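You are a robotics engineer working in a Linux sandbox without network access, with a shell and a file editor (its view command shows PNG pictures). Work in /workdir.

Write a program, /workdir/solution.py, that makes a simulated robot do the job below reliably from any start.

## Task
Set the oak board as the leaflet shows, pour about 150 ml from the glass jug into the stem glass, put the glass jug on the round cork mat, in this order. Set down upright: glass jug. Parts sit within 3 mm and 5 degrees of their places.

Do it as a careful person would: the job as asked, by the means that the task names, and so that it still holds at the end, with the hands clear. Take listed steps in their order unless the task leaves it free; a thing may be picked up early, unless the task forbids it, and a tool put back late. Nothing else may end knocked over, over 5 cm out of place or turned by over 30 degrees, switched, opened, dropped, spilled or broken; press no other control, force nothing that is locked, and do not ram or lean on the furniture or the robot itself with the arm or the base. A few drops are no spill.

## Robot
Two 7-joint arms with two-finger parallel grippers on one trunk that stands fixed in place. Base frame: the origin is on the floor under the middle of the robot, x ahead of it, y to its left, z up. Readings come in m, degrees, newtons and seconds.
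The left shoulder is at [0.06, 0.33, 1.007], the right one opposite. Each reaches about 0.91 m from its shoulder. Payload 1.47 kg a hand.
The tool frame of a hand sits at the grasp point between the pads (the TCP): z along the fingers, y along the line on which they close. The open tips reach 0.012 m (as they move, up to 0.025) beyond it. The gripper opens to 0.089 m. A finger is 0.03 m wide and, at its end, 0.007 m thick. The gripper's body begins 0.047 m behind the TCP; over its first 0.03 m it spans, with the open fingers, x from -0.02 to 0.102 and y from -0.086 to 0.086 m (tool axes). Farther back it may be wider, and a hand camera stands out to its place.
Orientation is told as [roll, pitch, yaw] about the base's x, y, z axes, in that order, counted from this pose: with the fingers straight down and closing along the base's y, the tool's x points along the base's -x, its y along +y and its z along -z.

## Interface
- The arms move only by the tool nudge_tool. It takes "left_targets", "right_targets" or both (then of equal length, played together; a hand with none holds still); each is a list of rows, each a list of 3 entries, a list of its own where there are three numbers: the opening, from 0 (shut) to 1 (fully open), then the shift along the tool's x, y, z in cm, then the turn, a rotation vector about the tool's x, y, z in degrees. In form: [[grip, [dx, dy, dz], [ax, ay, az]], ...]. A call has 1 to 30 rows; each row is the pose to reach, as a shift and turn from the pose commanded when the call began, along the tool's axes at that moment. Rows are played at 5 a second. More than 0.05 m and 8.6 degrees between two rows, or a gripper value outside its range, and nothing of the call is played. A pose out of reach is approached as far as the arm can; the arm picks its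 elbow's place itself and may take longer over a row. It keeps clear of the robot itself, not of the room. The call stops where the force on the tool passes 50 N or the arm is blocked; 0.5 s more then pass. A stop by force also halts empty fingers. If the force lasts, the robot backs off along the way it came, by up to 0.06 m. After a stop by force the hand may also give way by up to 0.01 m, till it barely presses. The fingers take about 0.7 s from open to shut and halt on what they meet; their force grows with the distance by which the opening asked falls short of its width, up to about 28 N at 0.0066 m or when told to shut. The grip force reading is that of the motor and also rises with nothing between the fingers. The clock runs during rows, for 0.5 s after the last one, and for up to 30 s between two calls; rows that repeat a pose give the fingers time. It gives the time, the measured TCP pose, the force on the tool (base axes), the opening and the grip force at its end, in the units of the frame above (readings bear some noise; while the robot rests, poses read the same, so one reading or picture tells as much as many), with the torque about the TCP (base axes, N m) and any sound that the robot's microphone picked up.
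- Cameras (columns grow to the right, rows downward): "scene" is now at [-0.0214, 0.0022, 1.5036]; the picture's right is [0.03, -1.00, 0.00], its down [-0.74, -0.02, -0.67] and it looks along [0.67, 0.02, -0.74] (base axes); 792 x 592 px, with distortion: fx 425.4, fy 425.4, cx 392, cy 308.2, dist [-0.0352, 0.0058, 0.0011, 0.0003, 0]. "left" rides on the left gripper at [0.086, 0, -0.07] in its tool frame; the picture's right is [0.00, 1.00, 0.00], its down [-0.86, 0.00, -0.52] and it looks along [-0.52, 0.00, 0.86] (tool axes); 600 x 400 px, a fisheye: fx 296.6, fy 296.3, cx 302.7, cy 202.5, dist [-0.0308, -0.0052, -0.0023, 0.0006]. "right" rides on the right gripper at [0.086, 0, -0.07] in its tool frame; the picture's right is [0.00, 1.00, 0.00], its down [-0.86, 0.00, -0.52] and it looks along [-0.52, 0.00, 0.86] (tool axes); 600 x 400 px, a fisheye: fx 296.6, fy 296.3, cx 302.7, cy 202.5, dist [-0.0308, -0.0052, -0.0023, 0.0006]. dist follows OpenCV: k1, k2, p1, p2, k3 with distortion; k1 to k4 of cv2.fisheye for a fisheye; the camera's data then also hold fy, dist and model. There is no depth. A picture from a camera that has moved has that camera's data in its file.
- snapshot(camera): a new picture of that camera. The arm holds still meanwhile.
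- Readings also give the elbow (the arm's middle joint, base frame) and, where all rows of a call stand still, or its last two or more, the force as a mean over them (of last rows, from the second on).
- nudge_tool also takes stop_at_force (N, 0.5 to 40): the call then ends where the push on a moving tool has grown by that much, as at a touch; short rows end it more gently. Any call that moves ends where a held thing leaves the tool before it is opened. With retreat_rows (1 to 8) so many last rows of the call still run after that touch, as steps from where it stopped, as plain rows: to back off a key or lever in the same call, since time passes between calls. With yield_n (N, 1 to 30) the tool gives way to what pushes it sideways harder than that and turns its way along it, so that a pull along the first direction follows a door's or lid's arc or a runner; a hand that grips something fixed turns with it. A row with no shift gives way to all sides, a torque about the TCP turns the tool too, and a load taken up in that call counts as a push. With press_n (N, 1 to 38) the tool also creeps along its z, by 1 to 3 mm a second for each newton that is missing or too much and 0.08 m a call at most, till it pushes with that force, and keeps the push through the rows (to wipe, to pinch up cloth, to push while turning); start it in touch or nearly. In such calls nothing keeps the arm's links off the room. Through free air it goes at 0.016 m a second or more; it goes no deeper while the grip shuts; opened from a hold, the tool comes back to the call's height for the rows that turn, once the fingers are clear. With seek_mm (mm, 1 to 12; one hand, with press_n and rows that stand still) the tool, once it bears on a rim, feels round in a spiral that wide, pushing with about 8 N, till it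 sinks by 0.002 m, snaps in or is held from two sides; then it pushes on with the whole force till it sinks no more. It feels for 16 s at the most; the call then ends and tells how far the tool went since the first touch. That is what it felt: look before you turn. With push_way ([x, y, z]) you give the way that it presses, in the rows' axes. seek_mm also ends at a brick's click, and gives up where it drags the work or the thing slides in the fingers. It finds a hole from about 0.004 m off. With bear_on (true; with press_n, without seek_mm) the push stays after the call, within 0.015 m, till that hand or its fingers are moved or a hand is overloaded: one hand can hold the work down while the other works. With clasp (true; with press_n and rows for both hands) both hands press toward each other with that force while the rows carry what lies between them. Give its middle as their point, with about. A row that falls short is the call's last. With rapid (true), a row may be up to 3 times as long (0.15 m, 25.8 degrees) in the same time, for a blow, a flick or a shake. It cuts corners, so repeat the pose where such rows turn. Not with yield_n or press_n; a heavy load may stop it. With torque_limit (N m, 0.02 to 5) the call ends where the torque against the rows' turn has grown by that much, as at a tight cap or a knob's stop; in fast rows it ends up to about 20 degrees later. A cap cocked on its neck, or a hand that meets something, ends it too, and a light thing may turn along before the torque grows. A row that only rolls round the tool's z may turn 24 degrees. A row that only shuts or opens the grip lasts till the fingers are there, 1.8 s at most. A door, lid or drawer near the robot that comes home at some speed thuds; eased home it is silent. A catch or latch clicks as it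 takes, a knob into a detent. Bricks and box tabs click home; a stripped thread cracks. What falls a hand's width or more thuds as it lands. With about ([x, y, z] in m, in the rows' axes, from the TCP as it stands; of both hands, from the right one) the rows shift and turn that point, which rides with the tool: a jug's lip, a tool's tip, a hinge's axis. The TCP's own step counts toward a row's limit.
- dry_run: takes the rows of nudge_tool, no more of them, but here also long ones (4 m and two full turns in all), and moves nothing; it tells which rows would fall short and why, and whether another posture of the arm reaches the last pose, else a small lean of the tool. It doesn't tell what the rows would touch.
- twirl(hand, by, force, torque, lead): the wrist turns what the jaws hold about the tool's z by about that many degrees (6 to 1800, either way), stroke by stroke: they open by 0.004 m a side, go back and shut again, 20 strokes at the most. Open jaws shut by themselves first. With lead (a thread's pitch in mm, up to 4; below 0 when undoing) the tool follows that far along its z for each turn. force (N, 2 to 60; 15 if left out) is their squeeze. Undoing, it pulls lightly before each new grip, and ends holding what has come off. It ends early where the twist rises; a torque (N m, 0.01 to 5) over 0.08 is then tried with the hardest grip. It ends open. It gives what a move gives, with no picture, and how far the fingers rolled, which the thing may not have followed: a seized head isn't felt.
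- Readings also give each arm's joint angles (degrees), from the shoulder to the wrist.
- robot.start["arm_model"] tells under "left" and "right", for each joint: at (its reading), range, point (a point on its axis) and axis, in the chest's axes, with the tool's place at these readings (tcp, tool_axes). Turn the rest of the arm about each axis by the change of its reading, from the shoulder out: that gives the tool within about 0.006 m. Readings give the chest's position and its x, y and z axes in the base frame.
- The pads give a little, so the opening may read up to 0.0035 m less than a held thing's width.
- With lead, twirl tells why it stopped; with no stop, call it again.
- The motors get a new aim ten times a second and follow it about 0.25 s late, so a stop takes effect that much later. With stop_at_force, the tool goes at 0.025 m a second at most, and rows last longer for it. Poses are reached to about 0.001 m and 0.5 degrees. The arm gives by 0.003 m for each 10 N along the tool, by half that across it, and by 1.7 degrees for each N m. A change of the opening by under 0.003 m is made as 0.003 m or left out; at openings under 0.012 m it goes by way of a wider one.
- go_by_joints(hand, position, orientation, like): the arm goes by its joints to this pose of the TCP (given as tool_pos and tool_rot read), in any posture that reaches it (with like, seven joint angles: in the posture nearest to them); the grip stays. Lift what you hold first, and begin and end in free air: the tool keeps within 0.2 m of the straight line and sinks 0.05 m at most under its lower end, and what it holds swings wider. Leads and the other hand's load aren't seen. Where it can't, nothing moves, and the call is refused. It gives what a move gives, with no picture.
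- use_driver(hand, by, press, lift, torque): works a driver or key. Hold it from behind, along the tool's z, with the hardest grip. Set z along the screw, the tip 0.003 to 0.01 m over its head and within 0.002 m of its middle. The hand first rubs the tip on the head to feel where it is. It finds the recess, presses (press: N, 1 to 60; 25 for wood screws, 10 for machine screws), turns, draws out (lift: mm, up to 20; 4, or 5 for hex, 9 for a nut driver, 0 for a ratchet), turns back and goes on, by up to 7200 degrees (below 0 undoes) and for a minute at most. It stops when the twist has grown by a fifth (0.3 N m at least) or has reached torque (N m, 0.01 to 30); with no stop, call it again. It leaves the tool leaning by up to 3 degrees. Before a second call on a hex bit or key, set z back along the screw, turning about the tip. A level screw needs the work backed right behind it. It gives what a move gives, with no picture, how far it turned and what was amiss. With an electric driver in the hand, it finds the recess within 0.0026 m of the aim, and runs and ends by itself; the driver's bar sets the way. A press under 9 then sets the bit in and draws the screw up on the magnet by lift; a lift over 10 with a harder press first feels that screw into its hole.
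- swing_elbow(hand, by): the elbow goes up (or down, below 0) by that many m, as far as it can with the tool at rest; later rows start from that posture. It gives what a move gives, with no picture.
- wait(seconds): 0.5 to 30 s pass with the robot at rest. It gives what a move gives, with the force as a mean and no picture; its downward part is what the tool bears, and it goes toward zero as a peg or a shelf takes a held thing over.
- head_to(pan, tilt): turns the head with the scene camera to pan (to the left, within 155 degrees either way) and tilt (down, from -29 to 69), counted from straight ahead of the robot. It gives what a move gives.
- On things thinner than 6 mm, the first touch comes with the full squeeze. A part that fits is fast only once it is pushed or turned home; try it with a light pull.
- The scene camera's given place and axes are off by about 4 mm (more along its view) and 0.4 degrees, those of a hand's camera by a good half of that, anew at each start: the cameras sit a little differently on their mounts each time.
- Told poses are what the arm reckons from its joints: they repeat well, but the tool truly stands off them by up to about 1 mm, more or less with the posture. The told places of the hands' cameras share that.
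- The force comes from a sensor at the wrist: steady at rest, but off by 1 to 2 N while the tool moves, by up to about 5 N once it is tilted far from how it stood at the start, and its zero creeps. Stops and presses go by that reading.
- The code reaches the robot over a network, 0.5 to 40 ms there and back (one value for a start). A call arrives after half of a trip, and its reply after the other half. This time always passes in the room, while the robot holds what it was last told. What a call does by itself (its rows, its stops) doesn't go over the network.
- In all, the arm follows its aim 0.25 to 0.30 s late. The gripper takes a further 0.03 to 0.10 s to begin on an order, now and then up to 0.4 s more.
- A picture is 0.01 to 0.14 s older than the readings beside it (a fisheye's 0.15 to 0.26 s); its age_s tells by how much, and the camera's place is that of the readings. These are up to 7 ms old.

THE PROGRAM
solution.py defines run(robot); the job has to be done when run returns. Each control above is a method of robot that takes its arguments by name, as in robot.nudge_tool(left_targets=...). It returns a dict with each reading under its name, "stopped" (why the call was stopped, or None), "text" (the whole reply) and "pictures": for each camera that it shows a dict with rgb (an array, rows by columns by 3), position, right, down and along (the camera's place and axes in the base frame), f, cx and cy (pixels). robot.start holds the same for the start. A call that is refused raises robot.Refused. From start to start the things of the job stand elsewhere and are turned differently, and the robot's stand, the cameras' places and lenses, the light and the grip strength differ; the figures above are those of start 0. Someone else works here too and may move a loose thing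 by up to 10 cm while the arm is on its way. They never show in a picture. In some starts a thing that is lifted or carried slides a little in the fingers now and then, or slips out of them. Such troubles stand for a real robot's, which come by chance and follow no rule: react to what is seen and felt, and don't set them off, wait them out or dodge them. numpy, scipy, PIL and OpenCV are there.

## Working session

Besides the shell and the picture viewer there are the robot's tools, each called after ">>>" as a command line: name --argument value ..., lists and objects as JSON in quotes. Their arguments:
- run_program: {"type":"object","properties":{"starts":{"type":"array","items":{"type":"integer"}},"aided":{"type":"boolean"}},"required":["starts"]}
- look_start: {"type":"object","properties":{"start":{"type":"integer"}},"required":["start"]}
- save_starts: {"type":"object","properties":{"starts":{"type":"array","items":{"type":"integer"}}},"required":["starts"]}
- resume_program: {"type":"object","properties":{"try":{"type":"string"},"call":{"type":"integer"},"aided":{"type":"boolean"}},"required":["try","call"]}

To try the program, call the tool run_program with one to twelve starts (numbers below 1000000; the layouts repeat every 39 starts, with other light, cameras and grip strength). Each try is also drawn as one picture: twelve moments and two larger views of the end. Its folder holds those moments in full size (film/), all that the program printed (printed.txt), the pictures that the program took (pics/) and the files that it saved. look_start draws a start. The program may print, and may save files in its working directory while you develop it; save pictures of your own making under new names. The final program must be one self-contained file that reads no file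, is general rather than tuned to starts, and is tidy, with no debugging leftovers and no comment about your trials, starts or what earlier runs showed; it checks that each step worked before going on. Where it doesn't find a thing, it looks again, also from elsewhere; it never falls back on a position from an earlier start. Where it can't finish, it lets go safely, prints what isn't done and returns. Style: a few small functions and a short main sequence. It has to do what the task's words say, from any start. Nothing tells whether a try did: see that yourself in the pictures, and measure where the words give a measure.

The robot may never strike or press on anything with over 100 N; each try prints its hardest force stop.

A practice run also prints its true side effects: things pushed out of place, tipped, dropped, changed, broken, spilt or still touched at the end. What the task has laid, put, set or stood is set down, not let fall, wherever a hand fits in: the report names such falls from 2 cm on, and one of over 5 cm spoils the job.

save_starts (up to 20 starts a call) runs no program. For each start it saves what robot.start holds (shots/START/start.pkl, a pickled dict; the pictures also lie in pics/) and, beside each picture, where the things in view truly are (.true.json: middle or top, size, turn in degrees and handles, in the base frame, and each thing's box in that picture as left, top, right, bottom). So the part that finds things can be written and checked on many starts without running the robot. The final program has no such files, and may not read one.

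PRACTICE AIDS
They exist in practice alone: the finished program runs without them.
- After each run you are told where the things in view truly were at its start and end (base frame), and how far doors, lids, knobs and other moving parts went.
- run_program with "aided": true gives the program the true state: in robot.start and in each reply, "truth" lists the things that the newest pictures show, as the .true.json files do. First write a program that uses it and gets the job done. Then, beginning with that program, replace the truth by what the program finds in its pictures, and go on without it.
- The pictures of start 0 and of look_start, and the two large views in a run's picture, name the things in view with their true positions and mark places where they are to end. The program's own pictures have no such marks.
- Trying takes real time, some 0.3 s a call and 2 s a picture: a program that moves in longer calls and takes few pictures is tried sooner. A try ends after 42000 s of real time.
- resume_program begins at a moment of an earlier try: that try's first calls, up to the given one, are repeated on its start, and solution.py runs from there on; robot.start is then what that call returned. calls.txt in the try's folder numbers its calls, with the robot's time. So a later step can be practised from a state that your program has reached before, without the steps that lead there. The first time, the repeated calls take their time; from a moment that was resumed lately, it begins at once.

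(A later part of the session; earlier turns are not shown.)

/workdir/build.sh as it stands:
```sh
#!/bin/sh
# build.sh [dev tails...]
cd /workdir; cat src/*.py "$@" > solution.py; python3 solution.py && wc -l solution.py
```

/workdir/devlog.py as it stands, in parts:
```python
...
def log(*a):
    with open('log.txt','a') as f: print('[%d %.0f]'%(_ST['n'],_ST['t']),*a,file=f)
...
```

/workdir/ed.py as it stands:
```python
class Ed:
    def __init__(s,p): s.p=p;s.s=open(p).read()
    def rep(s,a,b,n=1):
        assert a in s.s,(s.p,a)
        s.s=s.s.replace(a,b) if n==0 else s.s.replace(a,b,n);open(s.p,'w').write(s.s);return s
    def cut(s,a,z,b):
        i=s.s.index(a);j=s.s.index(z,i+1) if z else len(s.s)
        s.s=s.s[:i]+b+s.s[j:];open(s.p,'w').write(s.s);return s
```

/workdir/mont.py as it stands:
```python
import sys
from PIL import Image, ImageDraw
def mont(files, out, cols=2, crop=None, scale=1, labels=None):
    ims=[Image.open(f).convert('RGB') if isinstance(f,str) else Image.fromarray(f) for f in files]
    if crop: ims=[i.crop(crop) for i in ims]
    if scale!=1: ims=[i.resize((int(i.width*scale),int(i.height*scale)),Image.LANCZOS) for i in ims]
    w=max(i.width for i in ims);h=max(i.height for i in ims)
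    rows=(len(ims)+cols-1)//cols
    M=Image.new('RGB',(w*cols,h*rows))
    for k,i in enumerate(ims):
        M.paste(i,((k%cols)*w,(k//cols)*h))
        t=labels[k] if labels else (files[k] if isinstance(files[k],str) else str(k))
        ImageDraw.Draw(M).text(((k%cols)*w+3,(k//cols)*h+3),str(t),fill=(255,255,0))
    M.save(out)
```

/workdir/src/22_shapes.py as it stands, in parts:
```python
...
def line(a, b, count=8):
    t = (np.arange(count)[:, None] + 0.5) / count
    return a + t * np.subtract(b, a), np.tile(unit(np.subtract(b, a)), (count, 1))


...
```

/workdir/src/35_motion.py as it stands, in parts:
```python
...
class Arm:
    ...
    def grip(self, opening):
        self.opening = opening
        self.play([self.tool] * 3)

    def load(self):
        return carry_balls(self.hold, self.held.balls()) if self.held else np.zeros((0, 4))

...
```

>>> run_program --starts '[15]' --aided true

```text
start 15: the program crashed; ended at 461 s after 295 calls; force stops 0; side effects: serve straw red broken; serve straw green broken; serve straw green is still touched; picture: runs/010_start15/film.png
truly, at the start (base frame, m): oak board middle [0.569, 0.011, 0.752], turned -87.0 degrees; stem glass middle [0.469, 0.448, 0.833], turned 53.0 degrees; jar of sesame seeds middle [0.525, -0.335, 0.79], turned 147.0 degrees; jar of hemp seeds middle [0.535, -0.263, 0.79], turned -73.0 degrees; jar of chia seeds middle [0.393, -0.388, 0.79], turned 32.0 degrees; covered dish of goji berries middle [0.447, -0.275, 0.77], turned -115.0 degrees; garnish strawberry middle [0.409, -0.179, 0.761], turned 92.0 degrees; wooden seed scoop middle [0.375, -0.268, 0.762], turned 90.0 degrees; red paper straw middle [0.561, 0.303, 0.759], turned 143.0 degrees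; green paper straw middle [0.529, 0.327, 0.759], turned 143.0 degrees; glass jug middle [0.388, 0.341, 0.808], turned 143.0 degrees; round cork mat top [0.388, 0.014, 0.748], turned -75.0 degrees
truly, at the end (base frame, m): oak board middle [0.569, 0.011, 0.752], turned -87.0 degrees; stem glass middle [0.565, 0.11, 0.835], turned 40.0 degrees; jar of sesame seeds middle [0.61, 0.014, 0.792], turned -61.0 degrees; jar of hemp seeds middle [0.612, -0.05, 0.792], turned 124.0 degrees; jar of chia seeds middle [0.615, -0.111, 0.792], turned 19.0 degrees; covered dish of goji berries middle [0.54, -0.102, 0.772], turned -173.0 degrees; garnish strawberry middle [0.536, -0.04, 0.763], turned 146.0 degrees; wooden seed scoop middle [0.531, 0.014, 0.796], turned -62.0 degrees; red paper straw middle [0.621, 0.04, 0.844], turned 84.0 degrees; green paper straw middle [0.732, 0.118, 1.16], turned 11.0 degrees; glass jug middle [0.388, 0.34, 0.808], turned 143.0 degrees; round cork mat top [0.388, 0.014, 0.748], turned -75.0 degrees; serving leaflet middle [0.779, -0.003, 0.873], turned -90.0 degrees; dark grey board middle [0.462, -0.294, 0.749], turned -88.0 degrees
Traceback (most recent call last):
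  File "solution.py", line 1057, in run
    try: _run(_Proxy(robot))
         ~~~~^^^^^^^^^^^^^^^
  File "solution.py", line 1000, in run
    insert(table, plan.arm, thing, plan.width)
    ~~~~~~^^^^^^^^^^^^^^^^^^^^^^^^^^^^^^^^^^^^
  File "solution.py", line 969, in insert
    arm.jump(starts[i], table.solids(arm))
    ~~~~~~~~^^^^^^^^^^^^^^^^^^^^^^^^^^^^^^
  File "solution.py", line 523, in jump
    stopped = self.read(self.robot.go_by_joints(hand=self.side, position=list(goal[:3, 3]),
                        ~~~~~~~~~~~~~~~~~~~~~~~^^^^^^^^^^^^^^^^^^^^^^^^^^^^^^^^^^^^^^^^^^^^
  File "solution.py", line 1016, in g
    try: r=f(**k)
           ~^^^^^
Refused: it found no way there; nothing moved
```

```bash
cd /workdir; cut -c1-260 runs/010_start15/log.txt
```

```text
[6 8] find board True score 0.51 share 0.72 err [ 4.4 -1.6  0.2] tilt 0.1/0 0.5s
[27 32] find left mat True score 0.77 share 0.60 err [ 0.1 -0.1 -4.8] tilt 0.1/0 0.6s
[27 32] find right mat True score 0.72 share 0.57 err [-0.5  0.6 -5. ] tilt 0.1/0 0.6s
[27 32] find leaflet True score 0.72 share 0.74 err [ -95.6    1.8 -132.7] tilt 0.1/0 1.6s
[27 32] find cork mat True score 0.70 share 0.40 err [-3.3 -4.1 -0. ] tilt 0.1/0 0.5s
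[27 32] find jug True score 0.41 share 0.68 err [11.1 15.8 -0.9] tilt 0.5/0 0.5s
[27 32] find sesame jar True score 0.73 share 0.49 err [-1.4  0.8  1.3] tilt 0.6/0 1.2s
[27 32] find hemp jar True score 0.49 share 0.43 err [-0.7  1.2  1.8] tilt 0.3/0 1.3s
[27 32] find chia jar True score 0.62 share 0.59 err [-1.1  0.7  1.4] tilt 1.6/0 1.3s
[27 32] find goji dish True score 0.88 share 0.54 err [-0.6  0.9  1.7] tilt 0.6/0 0.9s
[27 32] find strawberry True score 0.62 share 0.61 err [ 0.3 -2.  -0.5] tilt 25.3/0 1.1s
[27 32] find scoop True score 0.85 share 0.79 err [-1.2  0.8 -0.1] tilt 95.0/95 1.6s
[27 32] find glass True score 0.53 share 0.65 err [-0.4  0.2  1.1] tilt 0.2/0 0.6s
[27 32] find red straw True score 0.74 share 0.59 err [ 0.3  0.3 -0.4] tilt 90.0/90 1.8s
[27 32] find green straw True score 0.70 share 0.48 err [ 0.4  0.5 -0.6] tilt 90.0/90 1.7s
[34 56] follow sesame jar True score 0.49 share 0.45 err [-0.9  0.1  1.1] tilt 0.3/0 0.0s
[34 56] plan sesame jar cost 1.21 right 0.04 pitch 75 camup 0.3 z 0.078 [  9.   7.  -2. 110. -13.  71. 126.] 0.6s
[40 68] pre 0.6420428677204164 [-1.08 -1.63  1.14] err [ 0.2  0.2 -0.2] tilt 1.1/0
[41 71]   nudge_tool {'stop_at_force': 5} None |  
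[41 71] at grasp [ 0.45 -0.42  0.15] [-0.3   0.09 -0.13]
[42 72] grip 0.0392 28.1 [-0.34 -0.03  0.01]
[43 75] lifted 0.0392 [-0.48  0.15 -1.31]
[43 75] place cost 0.6033292505493795
[48 82] hold [-0.34  0.05  0.08] [ 0.02 -0.4   0.01] 0.36 err [-0.3 -0.7  0.1] tilt 0.3/0
[48 82] board [ 0.64  0.03 -0.56] [-0.    0.01 -0.03] 0.93
[50 84] hold [-0.17 -0.52  0.06] [-0.04  0.24 -0.02] 0.36 err [-1.  -0.2  0.5] tilt 0.3/1
[50 84] board [ 0.31 -0.57 -0.53] [-0.    0.01  0.05] 0.93
[51 85] hover off [0.39 0.03 0.03] [ 0.21 -0.47 -0.66]
[52 88]   nudge_tool {'stop_at_force': 3} stopped in row 15 (right hand): the force on the tool changed by as much as was asked; the commanded pose now lies on the row's line, as far along as the tool got |  
[53 89] down 13.174020014123155 [ 0.06 -0.22  1.53] 0.0392
[54 89] hold [-0.07  0.36  0.35] [ 0.06 -0.12  0.02] 0.42 err [-0.7 -0.2 -0.4] tilt 0.2/1
[57 94] after 0.5217501493661366 err [-0.6  0.5 -2.5] tilt 1.6/0 err [-1.  -0.9 -2.9] tilt 0.0/0
[66 106] follow hemp jar True score 0.50 share 0.40 err [-0.8  1.4  0.6] tilt 0.3/0 0.0s
[66 106] plan hemp jar cost 1.21 right 0.04 pitch 75 camup 0.3 z 0.066 [ 14.  14.   1. 103. -11.  75. 140.] 0.6s
[72 117] pre 0.40393053976610677 [1.16 1.56 2.45] err [-1.7  0.8 -1.5] tilt 1.9/0
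[73 121]   nudge_tool {'stop_at_force': 5} None |  
[73 121] at grasp [0.04 0.19 0.42] [-0.52  0.11 -0.46]
[74 122] grip 0.0392 27.9 [-0.67  0.07 -0.37]
[75 124] lifted 0.0392 [-0.69 -0.16 -1.34]
[75 124] place cost 0.6078243294885275
[79 132] hold [0.28 0.14 0.96] [0.08 0.1  0.02] 0.53 err [-0.3 -0.2 -0.8] tilt 0.1/0
[79 132] board [-0.06 -0.36  0.27] [-0.    0.   -0.01] 0.78
[81 134] hold [-0.19  0.16  0.11] [-0.15 -0.1  -0.04] 0.47 err [ 0.2 -0.9 -1.4] tilt 0.4/0
[81 134] board [-0.03  0.43  0.03] [-0.    0.   -0.06] 0.76
[82 135] hover off [-0.3  -0.04 -0.49] [ 0.03 -0.24 -0.47]
[83 137]   nudge_tool {'stop_at_force': 3} stopped in row 8 (right hand): the force on the tool changed by as much as was asked; the commanded pose now lies on the row's line, as far along as the tool got |  
[84 138] down 1.190414077089863 [0.02 0.36 1.45] 0.0392
[85 143]   nudge_tool {'press_n': 6, 'seek_mm': 4, 'push_way': [np.float64(-0.2655561174868087), np.float64(-0.0033653209872004652), np.float64(0.9640895306349847)]} stopped in row 3 (right hand): it sank and bears again, or is held from two sides; the command
[86 144] seek 14.59041407708983 [ 1.1  -2.54] [-0.02  0.6   1.6 ] 0.0392
[87 144] hold [ 0.08 -0.21 -0.1 ] [0.12 0.59 0.03] 0.40 err [-0.7  0.  -1. ] tilt 0.9/1
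[90 148] after 0.402894885342864 err [-0.7  0.6 -2.3] tilt 1.4/0 err [-0.3  1.2 -2.6] tilt 0.0/0
[99 160] follow chia jar True score 0.68 share 0.55 err [-0.4  1.2  1.2] tilt 0.7/0 0.0s
[99 160] plan chia jar cost 1.21 right 0.04 pitch 90 camup -0.0 z 0.067 [ -12.  -24.    2.  144.    2.   60. -138.] 0.6s
[104 168] pre 0.5980375960954486 [-1.99 -0.48  1.31] err [ 0.2  0.1 -0.1] tilt 0.4/0
[105 171]   nudge_tool {'stop_at_force': 5} None |  
[105 171] at grasp [ 0.01  0.57 -0.37] [-0.21 -0.26  0.41]
[106 172] grip 0.0392 27.4 [-0.4  -0.25  0.5 ]
[107 175] lifted 0.0392 [-0.43 -0.07 -0.78]
[107 175] place cost 0.6080003617059287
[111 180] hold [-0.37  0.54 -0.37] [ 0.19 -0.54  0.  ] 0.51 err [-0.4 -0.1  1.1] tilt 0.5/1
[111 180] board [ 0.29 -0.15 -0.1 ] [-0.    0.    0.03] 0.73
[113 181] hold [ 0.09  0.04 -0.08] [ 0.08 -0.08  0.  ] 0.52 err [-0.6 -0.   0.5] tilt 0.6/1
[113 181] board [-0.16  0.14 -0.06] [-0.    0.    0.03] 0.67
[114 182] hover off [ 0.36 -0.47  0.05] [-0.14 -0.11 -0.96]
[115 186]   nudge_tool {'stop_at_force': 3} stopped in row 14 (right hand): the force on the tool changed by as much as was asked; the commanded pose now lies on the row's line, as far along as the tool got |  
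[116 187] down 12.550454046902804 [-0.2  -0.1   1.38] 0.0392
[117 187] hold [ 0.04  0.07 -0.02] [ 0.02 -0.05  0.  ] 0.48 err [-0.1  0.1  0.8] tilt 0.1/0
[120 191] after 0.5667029117617275 err [ 0.2 -0.9 -1.4] tilt 0.2/0 err [-0.5  0.2 -2.7] tilt 0.0/0
[128 202] follow goji dish True score 0.80 share 0.55 err [-0.6  1.   2.4] tilt 1.3/0 0.0s
[128 202] plan goji dish cost 1.21 right 0.054 pitch 90 camup 0.0 z 0.045 [ 19. -12. -10. 137.  -4.  56. 142.] 0.4s
[133 210] pre 0.6606131649482077 [-0.06 -1.17  2.65] err [ 0.1 -0.1 -0.3] tilt 0.5/0
[134 214]   nudge_tool {'stop_at_force': 5} None |  
[134 214] at grasp [-0.68  0.05  0.81] [-0.37 -0.23  0.29]
[135 215] grip 0.054 28.3 [-0.43 -0.26  0.42]
[136 218] lifted 0.054 [-0.62 -0.41 -0.61]
[136 218] place cost 0.6049950133189952
[140 227] hold [0.04 0.29 0.75] [-0.05  0.26  0.  ] 0.44 err [0.7 0.5 2.4] tilt 0.2/1
[140 227] board [ 0.34 -0.08 -0.18] [-0.01 -0.01  0.01] 0.84
[142 228] hold [-0.1  -0.01  0.29] [-0.04  0.24  0.  ] 0.51 err [0.3 0.4 1.8] tilt 0.5/2
[142 228] board [-0.17  0.32  0.04] [-0.01 -0.   -0.05] 0.83
[143 230] hover off [ 0.48  0.07 -0.02] [-0.53 -0.39 -0.78]
[144 233]   nudge_tool {'stop_at_force': 3} stopped in row 13 (right hand): the force on the tool changed by as much as was asked; the commanded pose now lies on the row's line, as far along as the tool got |  
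[145 234] down 11.822886204891802 [-0.01 -0.05  1.26] 0.054
[146 234] hold [ 0.02 -0.05  0.02] [-0.02  0.28  0.  ] 0.40 err [-0.5  0.2  1.1] tilt 0.4/2
[149 238] after 0.5589006962849865 err [ 0.1 -0.1 -0.3] tilt 0.9/0 err [ 0.2 -0.2 -3.1] tilt 0.0/0
[157 248] follow strawberry True score 0.59 share 0.52 err [ 0.4 -1.5 -0. ] tilt 19.8/0 0.0s
[157 248] plan strawberry cost 1.78 right 0.029 pitch 90 camup -0.0 z 0.030 [ 42. -11. -31. 139.  17.  55.  85.] 0.3s
[162 255] pre 0.413359914349867 [ 0.12 -0.22  0.68] err [ 0.6 -1.3 -0.7] tilt 19.5/0
[163 259]   nudge_tool {'stop_at_force': 5} None |  
[163 259] at grasp [-0.14 -0.28  0.72] [-0.7   0.08  0.97]
[164 260] grip 0.033 0.0332 0.0 [-0.72  0.01  1.1 ]
[165 261] grip 0.03 0.0304 0.1 [-0.77  0.03  1.09]
[166 262] grip 0.027 0.0276 0.6 [-0.73  0.03  1.15]
[167 265] lifted 0.0276 [-0.88 -0.1   1.14]
[167 265] place cost 1.0786600139436917
[171 271] hold [-0.38  0.22 -0.26] [-0.02 -0.19  0.01] 0.32 err [ 0.  -0.1  0.9] tilt 0.1/20
[171 271] board [ 0.   -0.2   0.04] [ 0.    0.   -0.03] 0.44
[173 272] hold [-0.02  0.39 -0.02] [-0.04 -0.02  0.01] 0.32 err [ 0.8 -1.   0.7] tilt 0.1/20
[173 272] board [0.16 0.19 0.1 ] [ 0.    0.01 -0.06] 0.34
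[174 274] hover off [-0.56 -0.38 -0.72] [-0.81 -0.28  0.36]
[175 276]   nudge_tool {'stop_at_force': 3} stopped in row 9 (right hand): the force on the tool changed by as much as was asked; the commanded pose now lies on the row's line, as far along as the tool got |  
[176 277] down 3.8205050634628757 [-0.02 -0.1   0.25] 0.0276
[177 277] hold [-0.26  0.29 -0.32] [-0.02 -0.03  0.01] 0.29 err [-0.3 -0.8  1. ] tilt 0.1/20
[180 281] after 0.3180965112961446 err [-3.3  1.2 -2.1] tilt 0.5/0 err [-2.6 -0.6 -2.5] tilt 0.0/0
[189 294] follow scoop True score 0.77 share 0.76 err [-0.3 -0.2 -0.8] tilt 94.7/95 0.0s
[189 294] plan scoop cost 1.29 right 0.012 pitch 55 camup -0.6 z 0.050 [  -2.   13.  -28.  131.   46.   91. -139.] 0.2s
[195 306] pre 0.7007919306081265 [ 0.4  -0.23 -0.95] err [-0.1 -0.9  1.3] tilt 93.3/95
[196 309]   nudge_tool {'stop_at_force': 5} None |  
[196 309] at grasp [0.43 0.26 0.01] [-0.25  0.07  2.64]
[197 315] grip 0.012 28.3 [0.31 0.33 6.37]
[198 318] lifted 0.012 [-0.35  0.17  2.5 ]
[198 318] place cost 0.6124935851462421
[202 323] hold [ 0.03 -0.78 -0.01] [ 0.15  0.05 -0.02] 0.12 err [ 0.7 -1.6  0.2] tilt 0.2/1
[202 323] board [ 0.05 -0.62 -0.13] [-0.    0.   -0.02] 0.59
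[204 325] hold [ 0.   -0.03  0.  ] [ 0.  0. -0.] 0.00 err [ 0.4 -1.8 -0. ] tilt 0.2/1
[204 325] board [-0.22  0.45  0.18] [-0.    0.01  0.  ] 0.62
[205 326] hover off [ 0.45 -0.49 -0.1 ] [-0.94 -0.87 -0.74]
[206 329]   nudge_tool {'stop_at_force': 3} stopped in row 14 (right hand): the force on the tool changed by as much as was asked; the commanded pose now lies on the row's line, as far along as the tool got |  
[207 330] down 13.704165404822222 [ 0.11 -0.21  0.38] 0.012
[208 330] hold [ 0.   -0.01 -0.  ] [ 0. -0. -0.] 0.00 err [ 0.1 -1.6  0.4] tilt 0.2/1
[211 334] after 0.09454196034369647 err [-0.8 -1.1 -2. ] tilt 4.5/1 err [ 0.  -0.4 -3. ] tilt 0.0/1
[222 350] follow glass True score 0.40 share 0.61 err [0.  1.5 1.1] tilt 0.2/0 0.0s
[222 350] plan glass cost 1.29 left 0.009 pitch 15 camup 1.0 z 0.045 [ -51.   53.    9.   73.   35.  117. -144.] 0.1s
[227 356] pre 0.5635615752350861 [ 0.28  0.43 -0.1 ] err [-0.5  2.1  1.4] tilt 0.4/0
[228 360]   nudge_tool {'stop_at_force': 5} None |  
[228 360] at grasp [ 0.32  0.22 -0.01] [-2.09  1.03  0.53]
[229 361] grip 0.01 28.0 [-1.81  1.03  0.66]
[230 364] lifted 0.01 [-1.79  1.04 -0.67]
[230 364] place cost 0.6595225923488442
[234 368] hold [0.18 0.12 0.11] [0.05 0.1  0.21] 0.80 err [0.2 1.  1.6] tilt 0.1/0
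[234 368] board [-0.19 -0.02  0.26] [-0.   -0.01  0.15] 0.41
[236 369] hold [ 0.03  0.06 -0.03] [-0.01 -0.03 -0.04] 0.79 err [-0.1  1.3  1.1] tilt 0.1/0
[236 369] board [-0.25  0.15  0.11] [-0.   -0.01  0.08] 0.49
[237 370] hover off [-0.27 -0.27 -0.34] [-1.59  0.97 -0.87]
[238 374]   nudge_tool {'stop_at_force': 3} stopped in row 14 (left hand): the force on the tool changed by as much as was asked; the commanded pose now lies on the row's line, as far along as the tool got |  
[239 375] down 12.941179021290882 [0.09 0.01 1.27] 0.01
[240 375] hold [ 0.04  0.01 -0.07] [-0.   -0.04 -0.  ] 0.81 err [0.6 1.7 1.4] tilt 0.1/0
[243 379] after 0.5151242395913992 err [0.9 2.1 1.5] tilt 0.6/0 err [-0.2  1.5 -2.7] tilt 0.0/0
[252 390] follow red straw True score 0.65 share 0.54 err [-0.2 -0.4 -0.1] tilt 90.2/90 0.1s
[252 390] plan red straw cost 1.41 left 0.008 pitch 30 camup 0.9 z 0.121 [-11.  34.   0.  81.  20.  88.  38.] 0.2s
[257 399] pre 0.3133420798889811 [11.06 -0.71 -1.07] err [ 5.4  8.  -2.7] tilt 88.9/90
[258 403]   nudge_tool {'stop_at_force': 5} None |  
[258 403] at grasp [-0.46  0.32 -0.12] [-0.29  0.3   0.23]
[259 404] grip 0.0036 25.1 [-0.24  0.26  0.4 ]
[260 407] lifted 0.0036 [-0.28  0.06  0.44]
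[260 407] place cost 0.6561640305013186
[265 415] hold [-0.23 -1.34 -0.11] [-0.03  0.67 -0.3 ] 0.25 err [-0.3  0.6 -0.4] tilt 0.9/0
[265 415] board [-0.13  1.2   0.05] [-0.    0.   -0.06] 0.83
[267 416] hold [-0.05 -0.11 -0.03] [0.04 0.05 0.05] 0.27 err [-0.5  0.8 -0.6] tilt 0.1/1
[267 416] board [ 0.22 -0.1   0.12] [-0.    0.    0.05] 0.86
[268 418] hover off [0.36 0.05 0.14] [0.28 0.21 0.52]
[269 421]   nudge_tool {'stop_at_force': 3} stopped in row 16 (left hand): the force on the tool changed by as much as was asked; the commanded pose now lies on the row's line, as far along as the tool got |  
[270 422] down 14.861772842095 [-0.02  0.14  0.28] 0.0036
[271 422] hold [0.02 0.01 0.06] [0.02 0.12 0.04] 0.28 err [-0.8  1.  -0.3] tilt 0.4/1
[274 426] after 0.019490323356609118 err [ 4.7 18.3 19.4] tilt 0.4/11 err [ 3.3 18.  -1.5] tilt 0.0/11
[284 442] follow green straw True score 0.56 share 0.39 err [ 1.1  1.6 -0.9] tilt 89.9/90 0.1s
[284 442] plan green straw cost 1.30 left 0.008 pitch 30 camup 0.9 z 0.121 [-13.  29.  -1.  89.  19.  86.  34.] 0.3s
[290 451] pre 0.46221083150353803 [-1.87 -0.89  2.8 ] err [-0.9 -0.6 -1.9] tilt 89.7/90
[291 454]   nudge_tool {'stop_at_force': 5} None |  
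[291 454] at grasp [-0.27  0.09  0.03] [-0.11  0.23  0.3 ]
[292 456] grip 0.0036 25.1 [-0.22  0.2   0.32]
[293 458] lifted 0.0032 [-0.39  0.08  0.29]
[293 458] place cost 0.68953442055806
[295 461] REFUSED go_by_joints it found no way there; nothing moved
[295 461] Traceback (most recent call last):
  File "solution.py", line 1057, in run
    try: _run(_Proxy(robot))
         ~~~~^^^^^^^^^^^^^^^
  File "solution.py", line 1000, in run
    insert(table, plan.arm, thing, plan.width)
    ~~~~~~^^^^^^^^^^^^^^^^^^^^^^^^^^^^^^^^^^^^
  File "solution.py", line 969, in insert
    arm.jump(starts[i], table.solids(arm))
    ~~~~~~~~^^^^^^^^^^^^^^^^^^^^^^^^^^^^^^
  File "solution.py", line 523, in jump
    stopped = self.read(self.robot.go_by_joints(hand=self.side, position=list(goal[:3, 3]),
                        ~~~~~~~~~~~~~~~~~~~~~~~^^^^^^^^^^^^^^^^^^^^^^^^^^^^^^^^^^^^^^^^^^^^
                                                orientation=list(angles), like=list(np.degrees(posture))))
                                                ^^^^^^^^^^^^^^^^^^^^^^^^^^^^^^^^^^^^^^^^^^^^^^^^^^^^^^^^^
  File "solution.py", line 1016, in g
    try: r=f(**k)
           ~^^^^^
    return self._answer()
           ~~~~~~~~~~~~^^
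Refused: it found no way there; nothing moved
```

View /workdir/runs/010_start15/film.png

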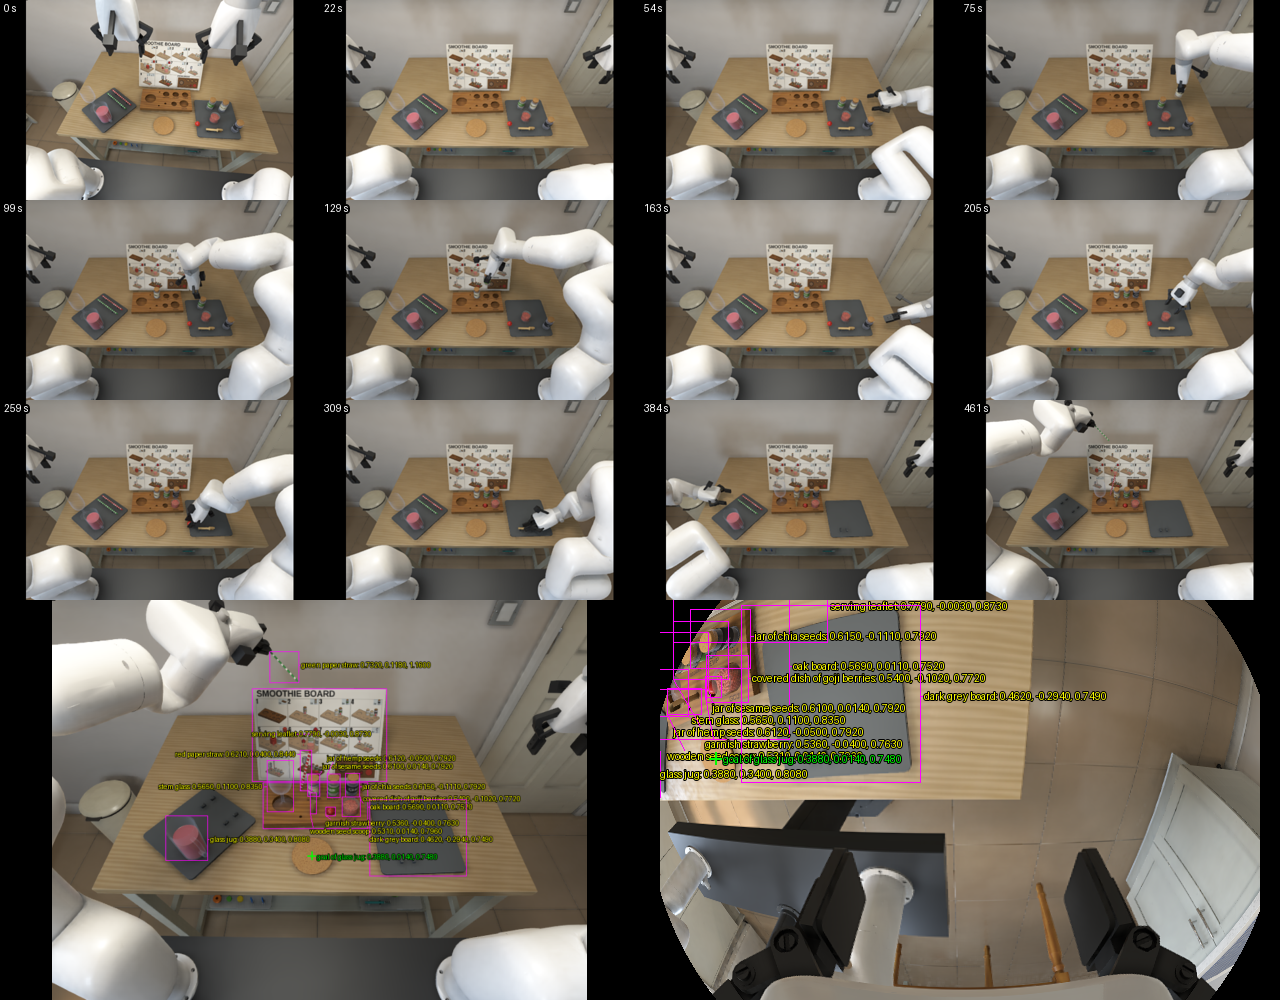

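```bash
cd /workdir
cat > show.py <<'E'
"""show.py RUN call[:name] ... : overlays of the logged fits"""
import sys,pickle,glob,cv2,numpy as np
from mont import mont
run=glob.glob(f'/workdir/runs/{sys.argv[1]}')[0];L=pickle.load(open(run+'/log.pkl','rb'))
ims=[];lab=[];S=2;C=200;full=False
for a in sys.argv[2:]:
    if a=='full': full=True;S=1;continue
    if a[0]=='x': S=float(a[1:]);continue
    n,_,name=a.partition(':');V={}
    for k,nm,P,views in L['fits']:
        if k==int(n) and name in nm:
            for vn,_,tr in views: V.setdefault(vn,[]).append(tr)
    if not V: V={int(n):[]}
    for vn,trs in V.items():
        f=glob.glob(f'{run}/pics/{vn:03d}_*.png')[0];im=cv2.resize(cv2.imread(f)[:,:,::-1],None,fx=S,fy=S,interpolation=cv2.INTER_CUBIC)
        for px,nn in trs:
            for p,m in zip((px+.5)*S-.5,nn): cv2.line(im,tuple((p*16).astype(int)),tuple(((p+m*1.5)*16).astype(int)),(0,255,255),1,cv2.LINE_AA,4)
        if not full:
            c=trs[0][0] if trs and len(trs[0][0]) else np.array([[300,200]]);c=((c.min(0)+c.max(0))/2*S).astype(int)
            im=np.pad(im,((C,C),(C,C),(0,0)))[c[1]:c[1]+2*C,c[0]:c[0]+2*C]
        ims.append(np.ascontiguousarray(im));lab.append(f'{a} {vn}')
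mont(ims,'/workdir/v/a.png',min(len(ims),3 if full else 4),labels=lab)
E
grep -A0 "press_n" runs/010_start15/log.txt | cut -c 170-900; grep -n "" runs/010_start15/calls.txt | sed -n 196,198p | cut -c1-300; python3 show.py 010_start15 full 50 81 157 204 236 257 267 274
```

```text
pped in row 3 (right hand): it sank and bears again, or is held from two sides; the commanded pose is now the measured one |  
196:196 309.1 s nudge_tool
197:197 315.1 s nudge_tool
198:198 317.5 s nudge_toolTraceback (most recent call last):
  File "/workdir/show.py", line 15, in <module>
    f=glob.glob(f'{run}/pics/{vn:03d}_*.png')[0];im=cv2.resize(cv2.imread(f)[:,:,::-1],None,fx=S,fy=S,interpolation=cv2.INTER_CUBIC)
      ~~~~~~~~~~~~~~~~~~~~~~~~~~~~~~~~~~~~~~~^^^
IndexError: list index out of range
```

View /workdir/v/a.png

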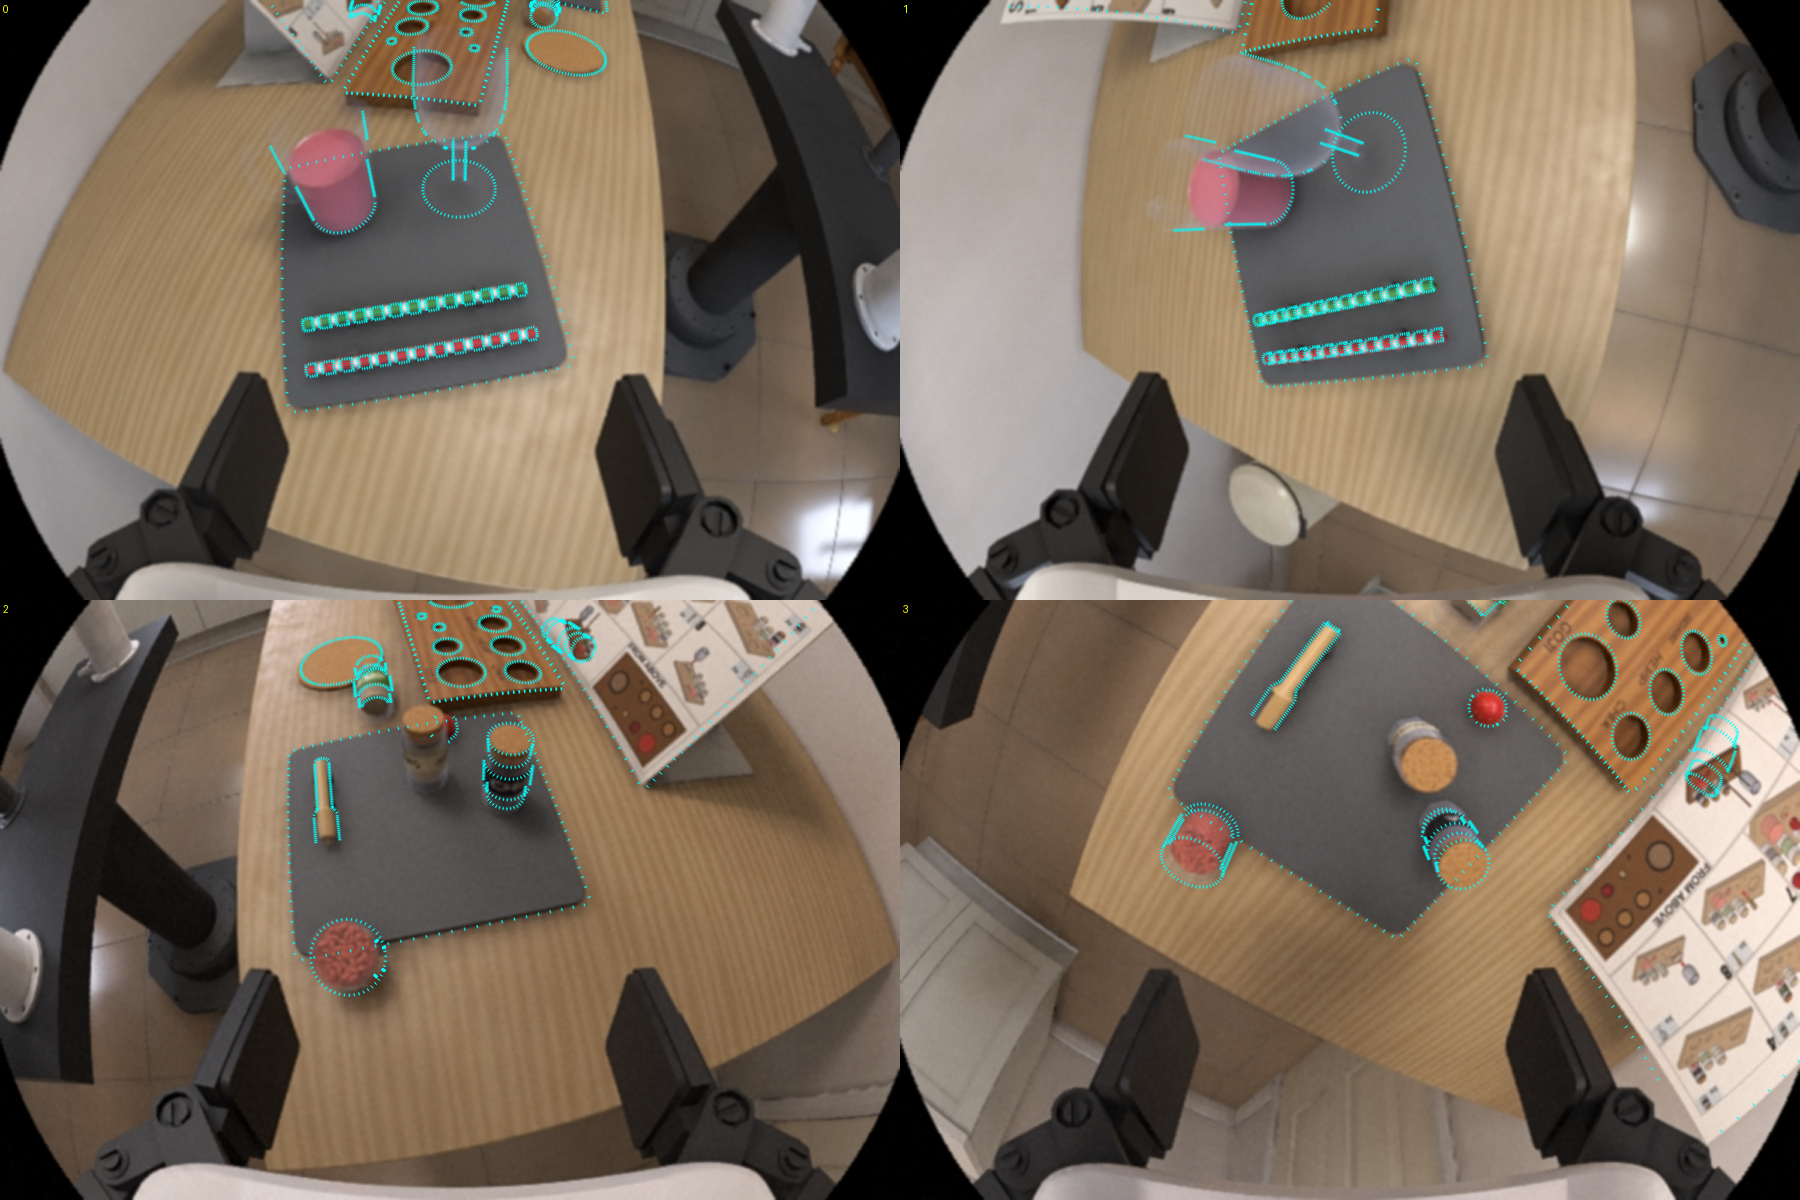

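```bash
cd /workdir && ls runs/010_start15/pics | grep -v json | tr '\n' ' '; du -sh runs/010_start15; df -h . | tail -1
```

```text
000_left.png 000_right.png 000_scene.png 007_scene.png 010_left.png 014_left.png 017_left.png 023_right.png 027_right.png 032_right.png 036_right.png 041_right.png 049_right.png 059_right.png 061_right.png 066_right.png 070_right.png 076_right.png 081_right.png 088_right.png 097_right.png 099_right.png 106_right.png 110_right.png 116_right.png 120_right.png 126_right.png 134_right.png 136_right.png 141_right.png 144_right.png 150_right.png 153_right.png 159_right.png 167_right.png 169_right.png 174_right.png 177_right.png 183_right.png 186_right.png 191_right.png 201_right.png 203_right.png 208_right.png 211_right.png 216_right.png 221_right.png 227_right.png 235_right.png 237_right.png 242_right.png 245_right.png 253_left.png 257_left.png 262_left.png 270_left.png 272_left.png 276_left.png 279_left.png 285_left.png 289_left.png 294_left.png 303_left.png 305_left.png 309_left.png 312_left.png 319_left.png 323_left.png 329_left.png 29M	runs/010_start15
/dev/vda        252G  2.0G   80G   3% /
```

```bash
cd /workdir && python3 - <<'E'
from ed import Ed
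e=Ed('show.py')
e.rep("ims=[];","PIC=dict(zip([int(l.split()[0]) for l in open(run+'/calls.txt') if 'snapshot' in l],sorted(glob.glob(run+'/pics/*.png'),key=lambda f:int(f.split('/')[-1].split('_')[0]))[3:]))\nims=[];")
e.rep("glob.glob(f'{run}/pics/{vn:03d}_*.png')[0]","PIC[vn]")
E
python3 show.py 010_start15 full 50 81 157 204 236 257 267 274
```

```text
(no output)
```

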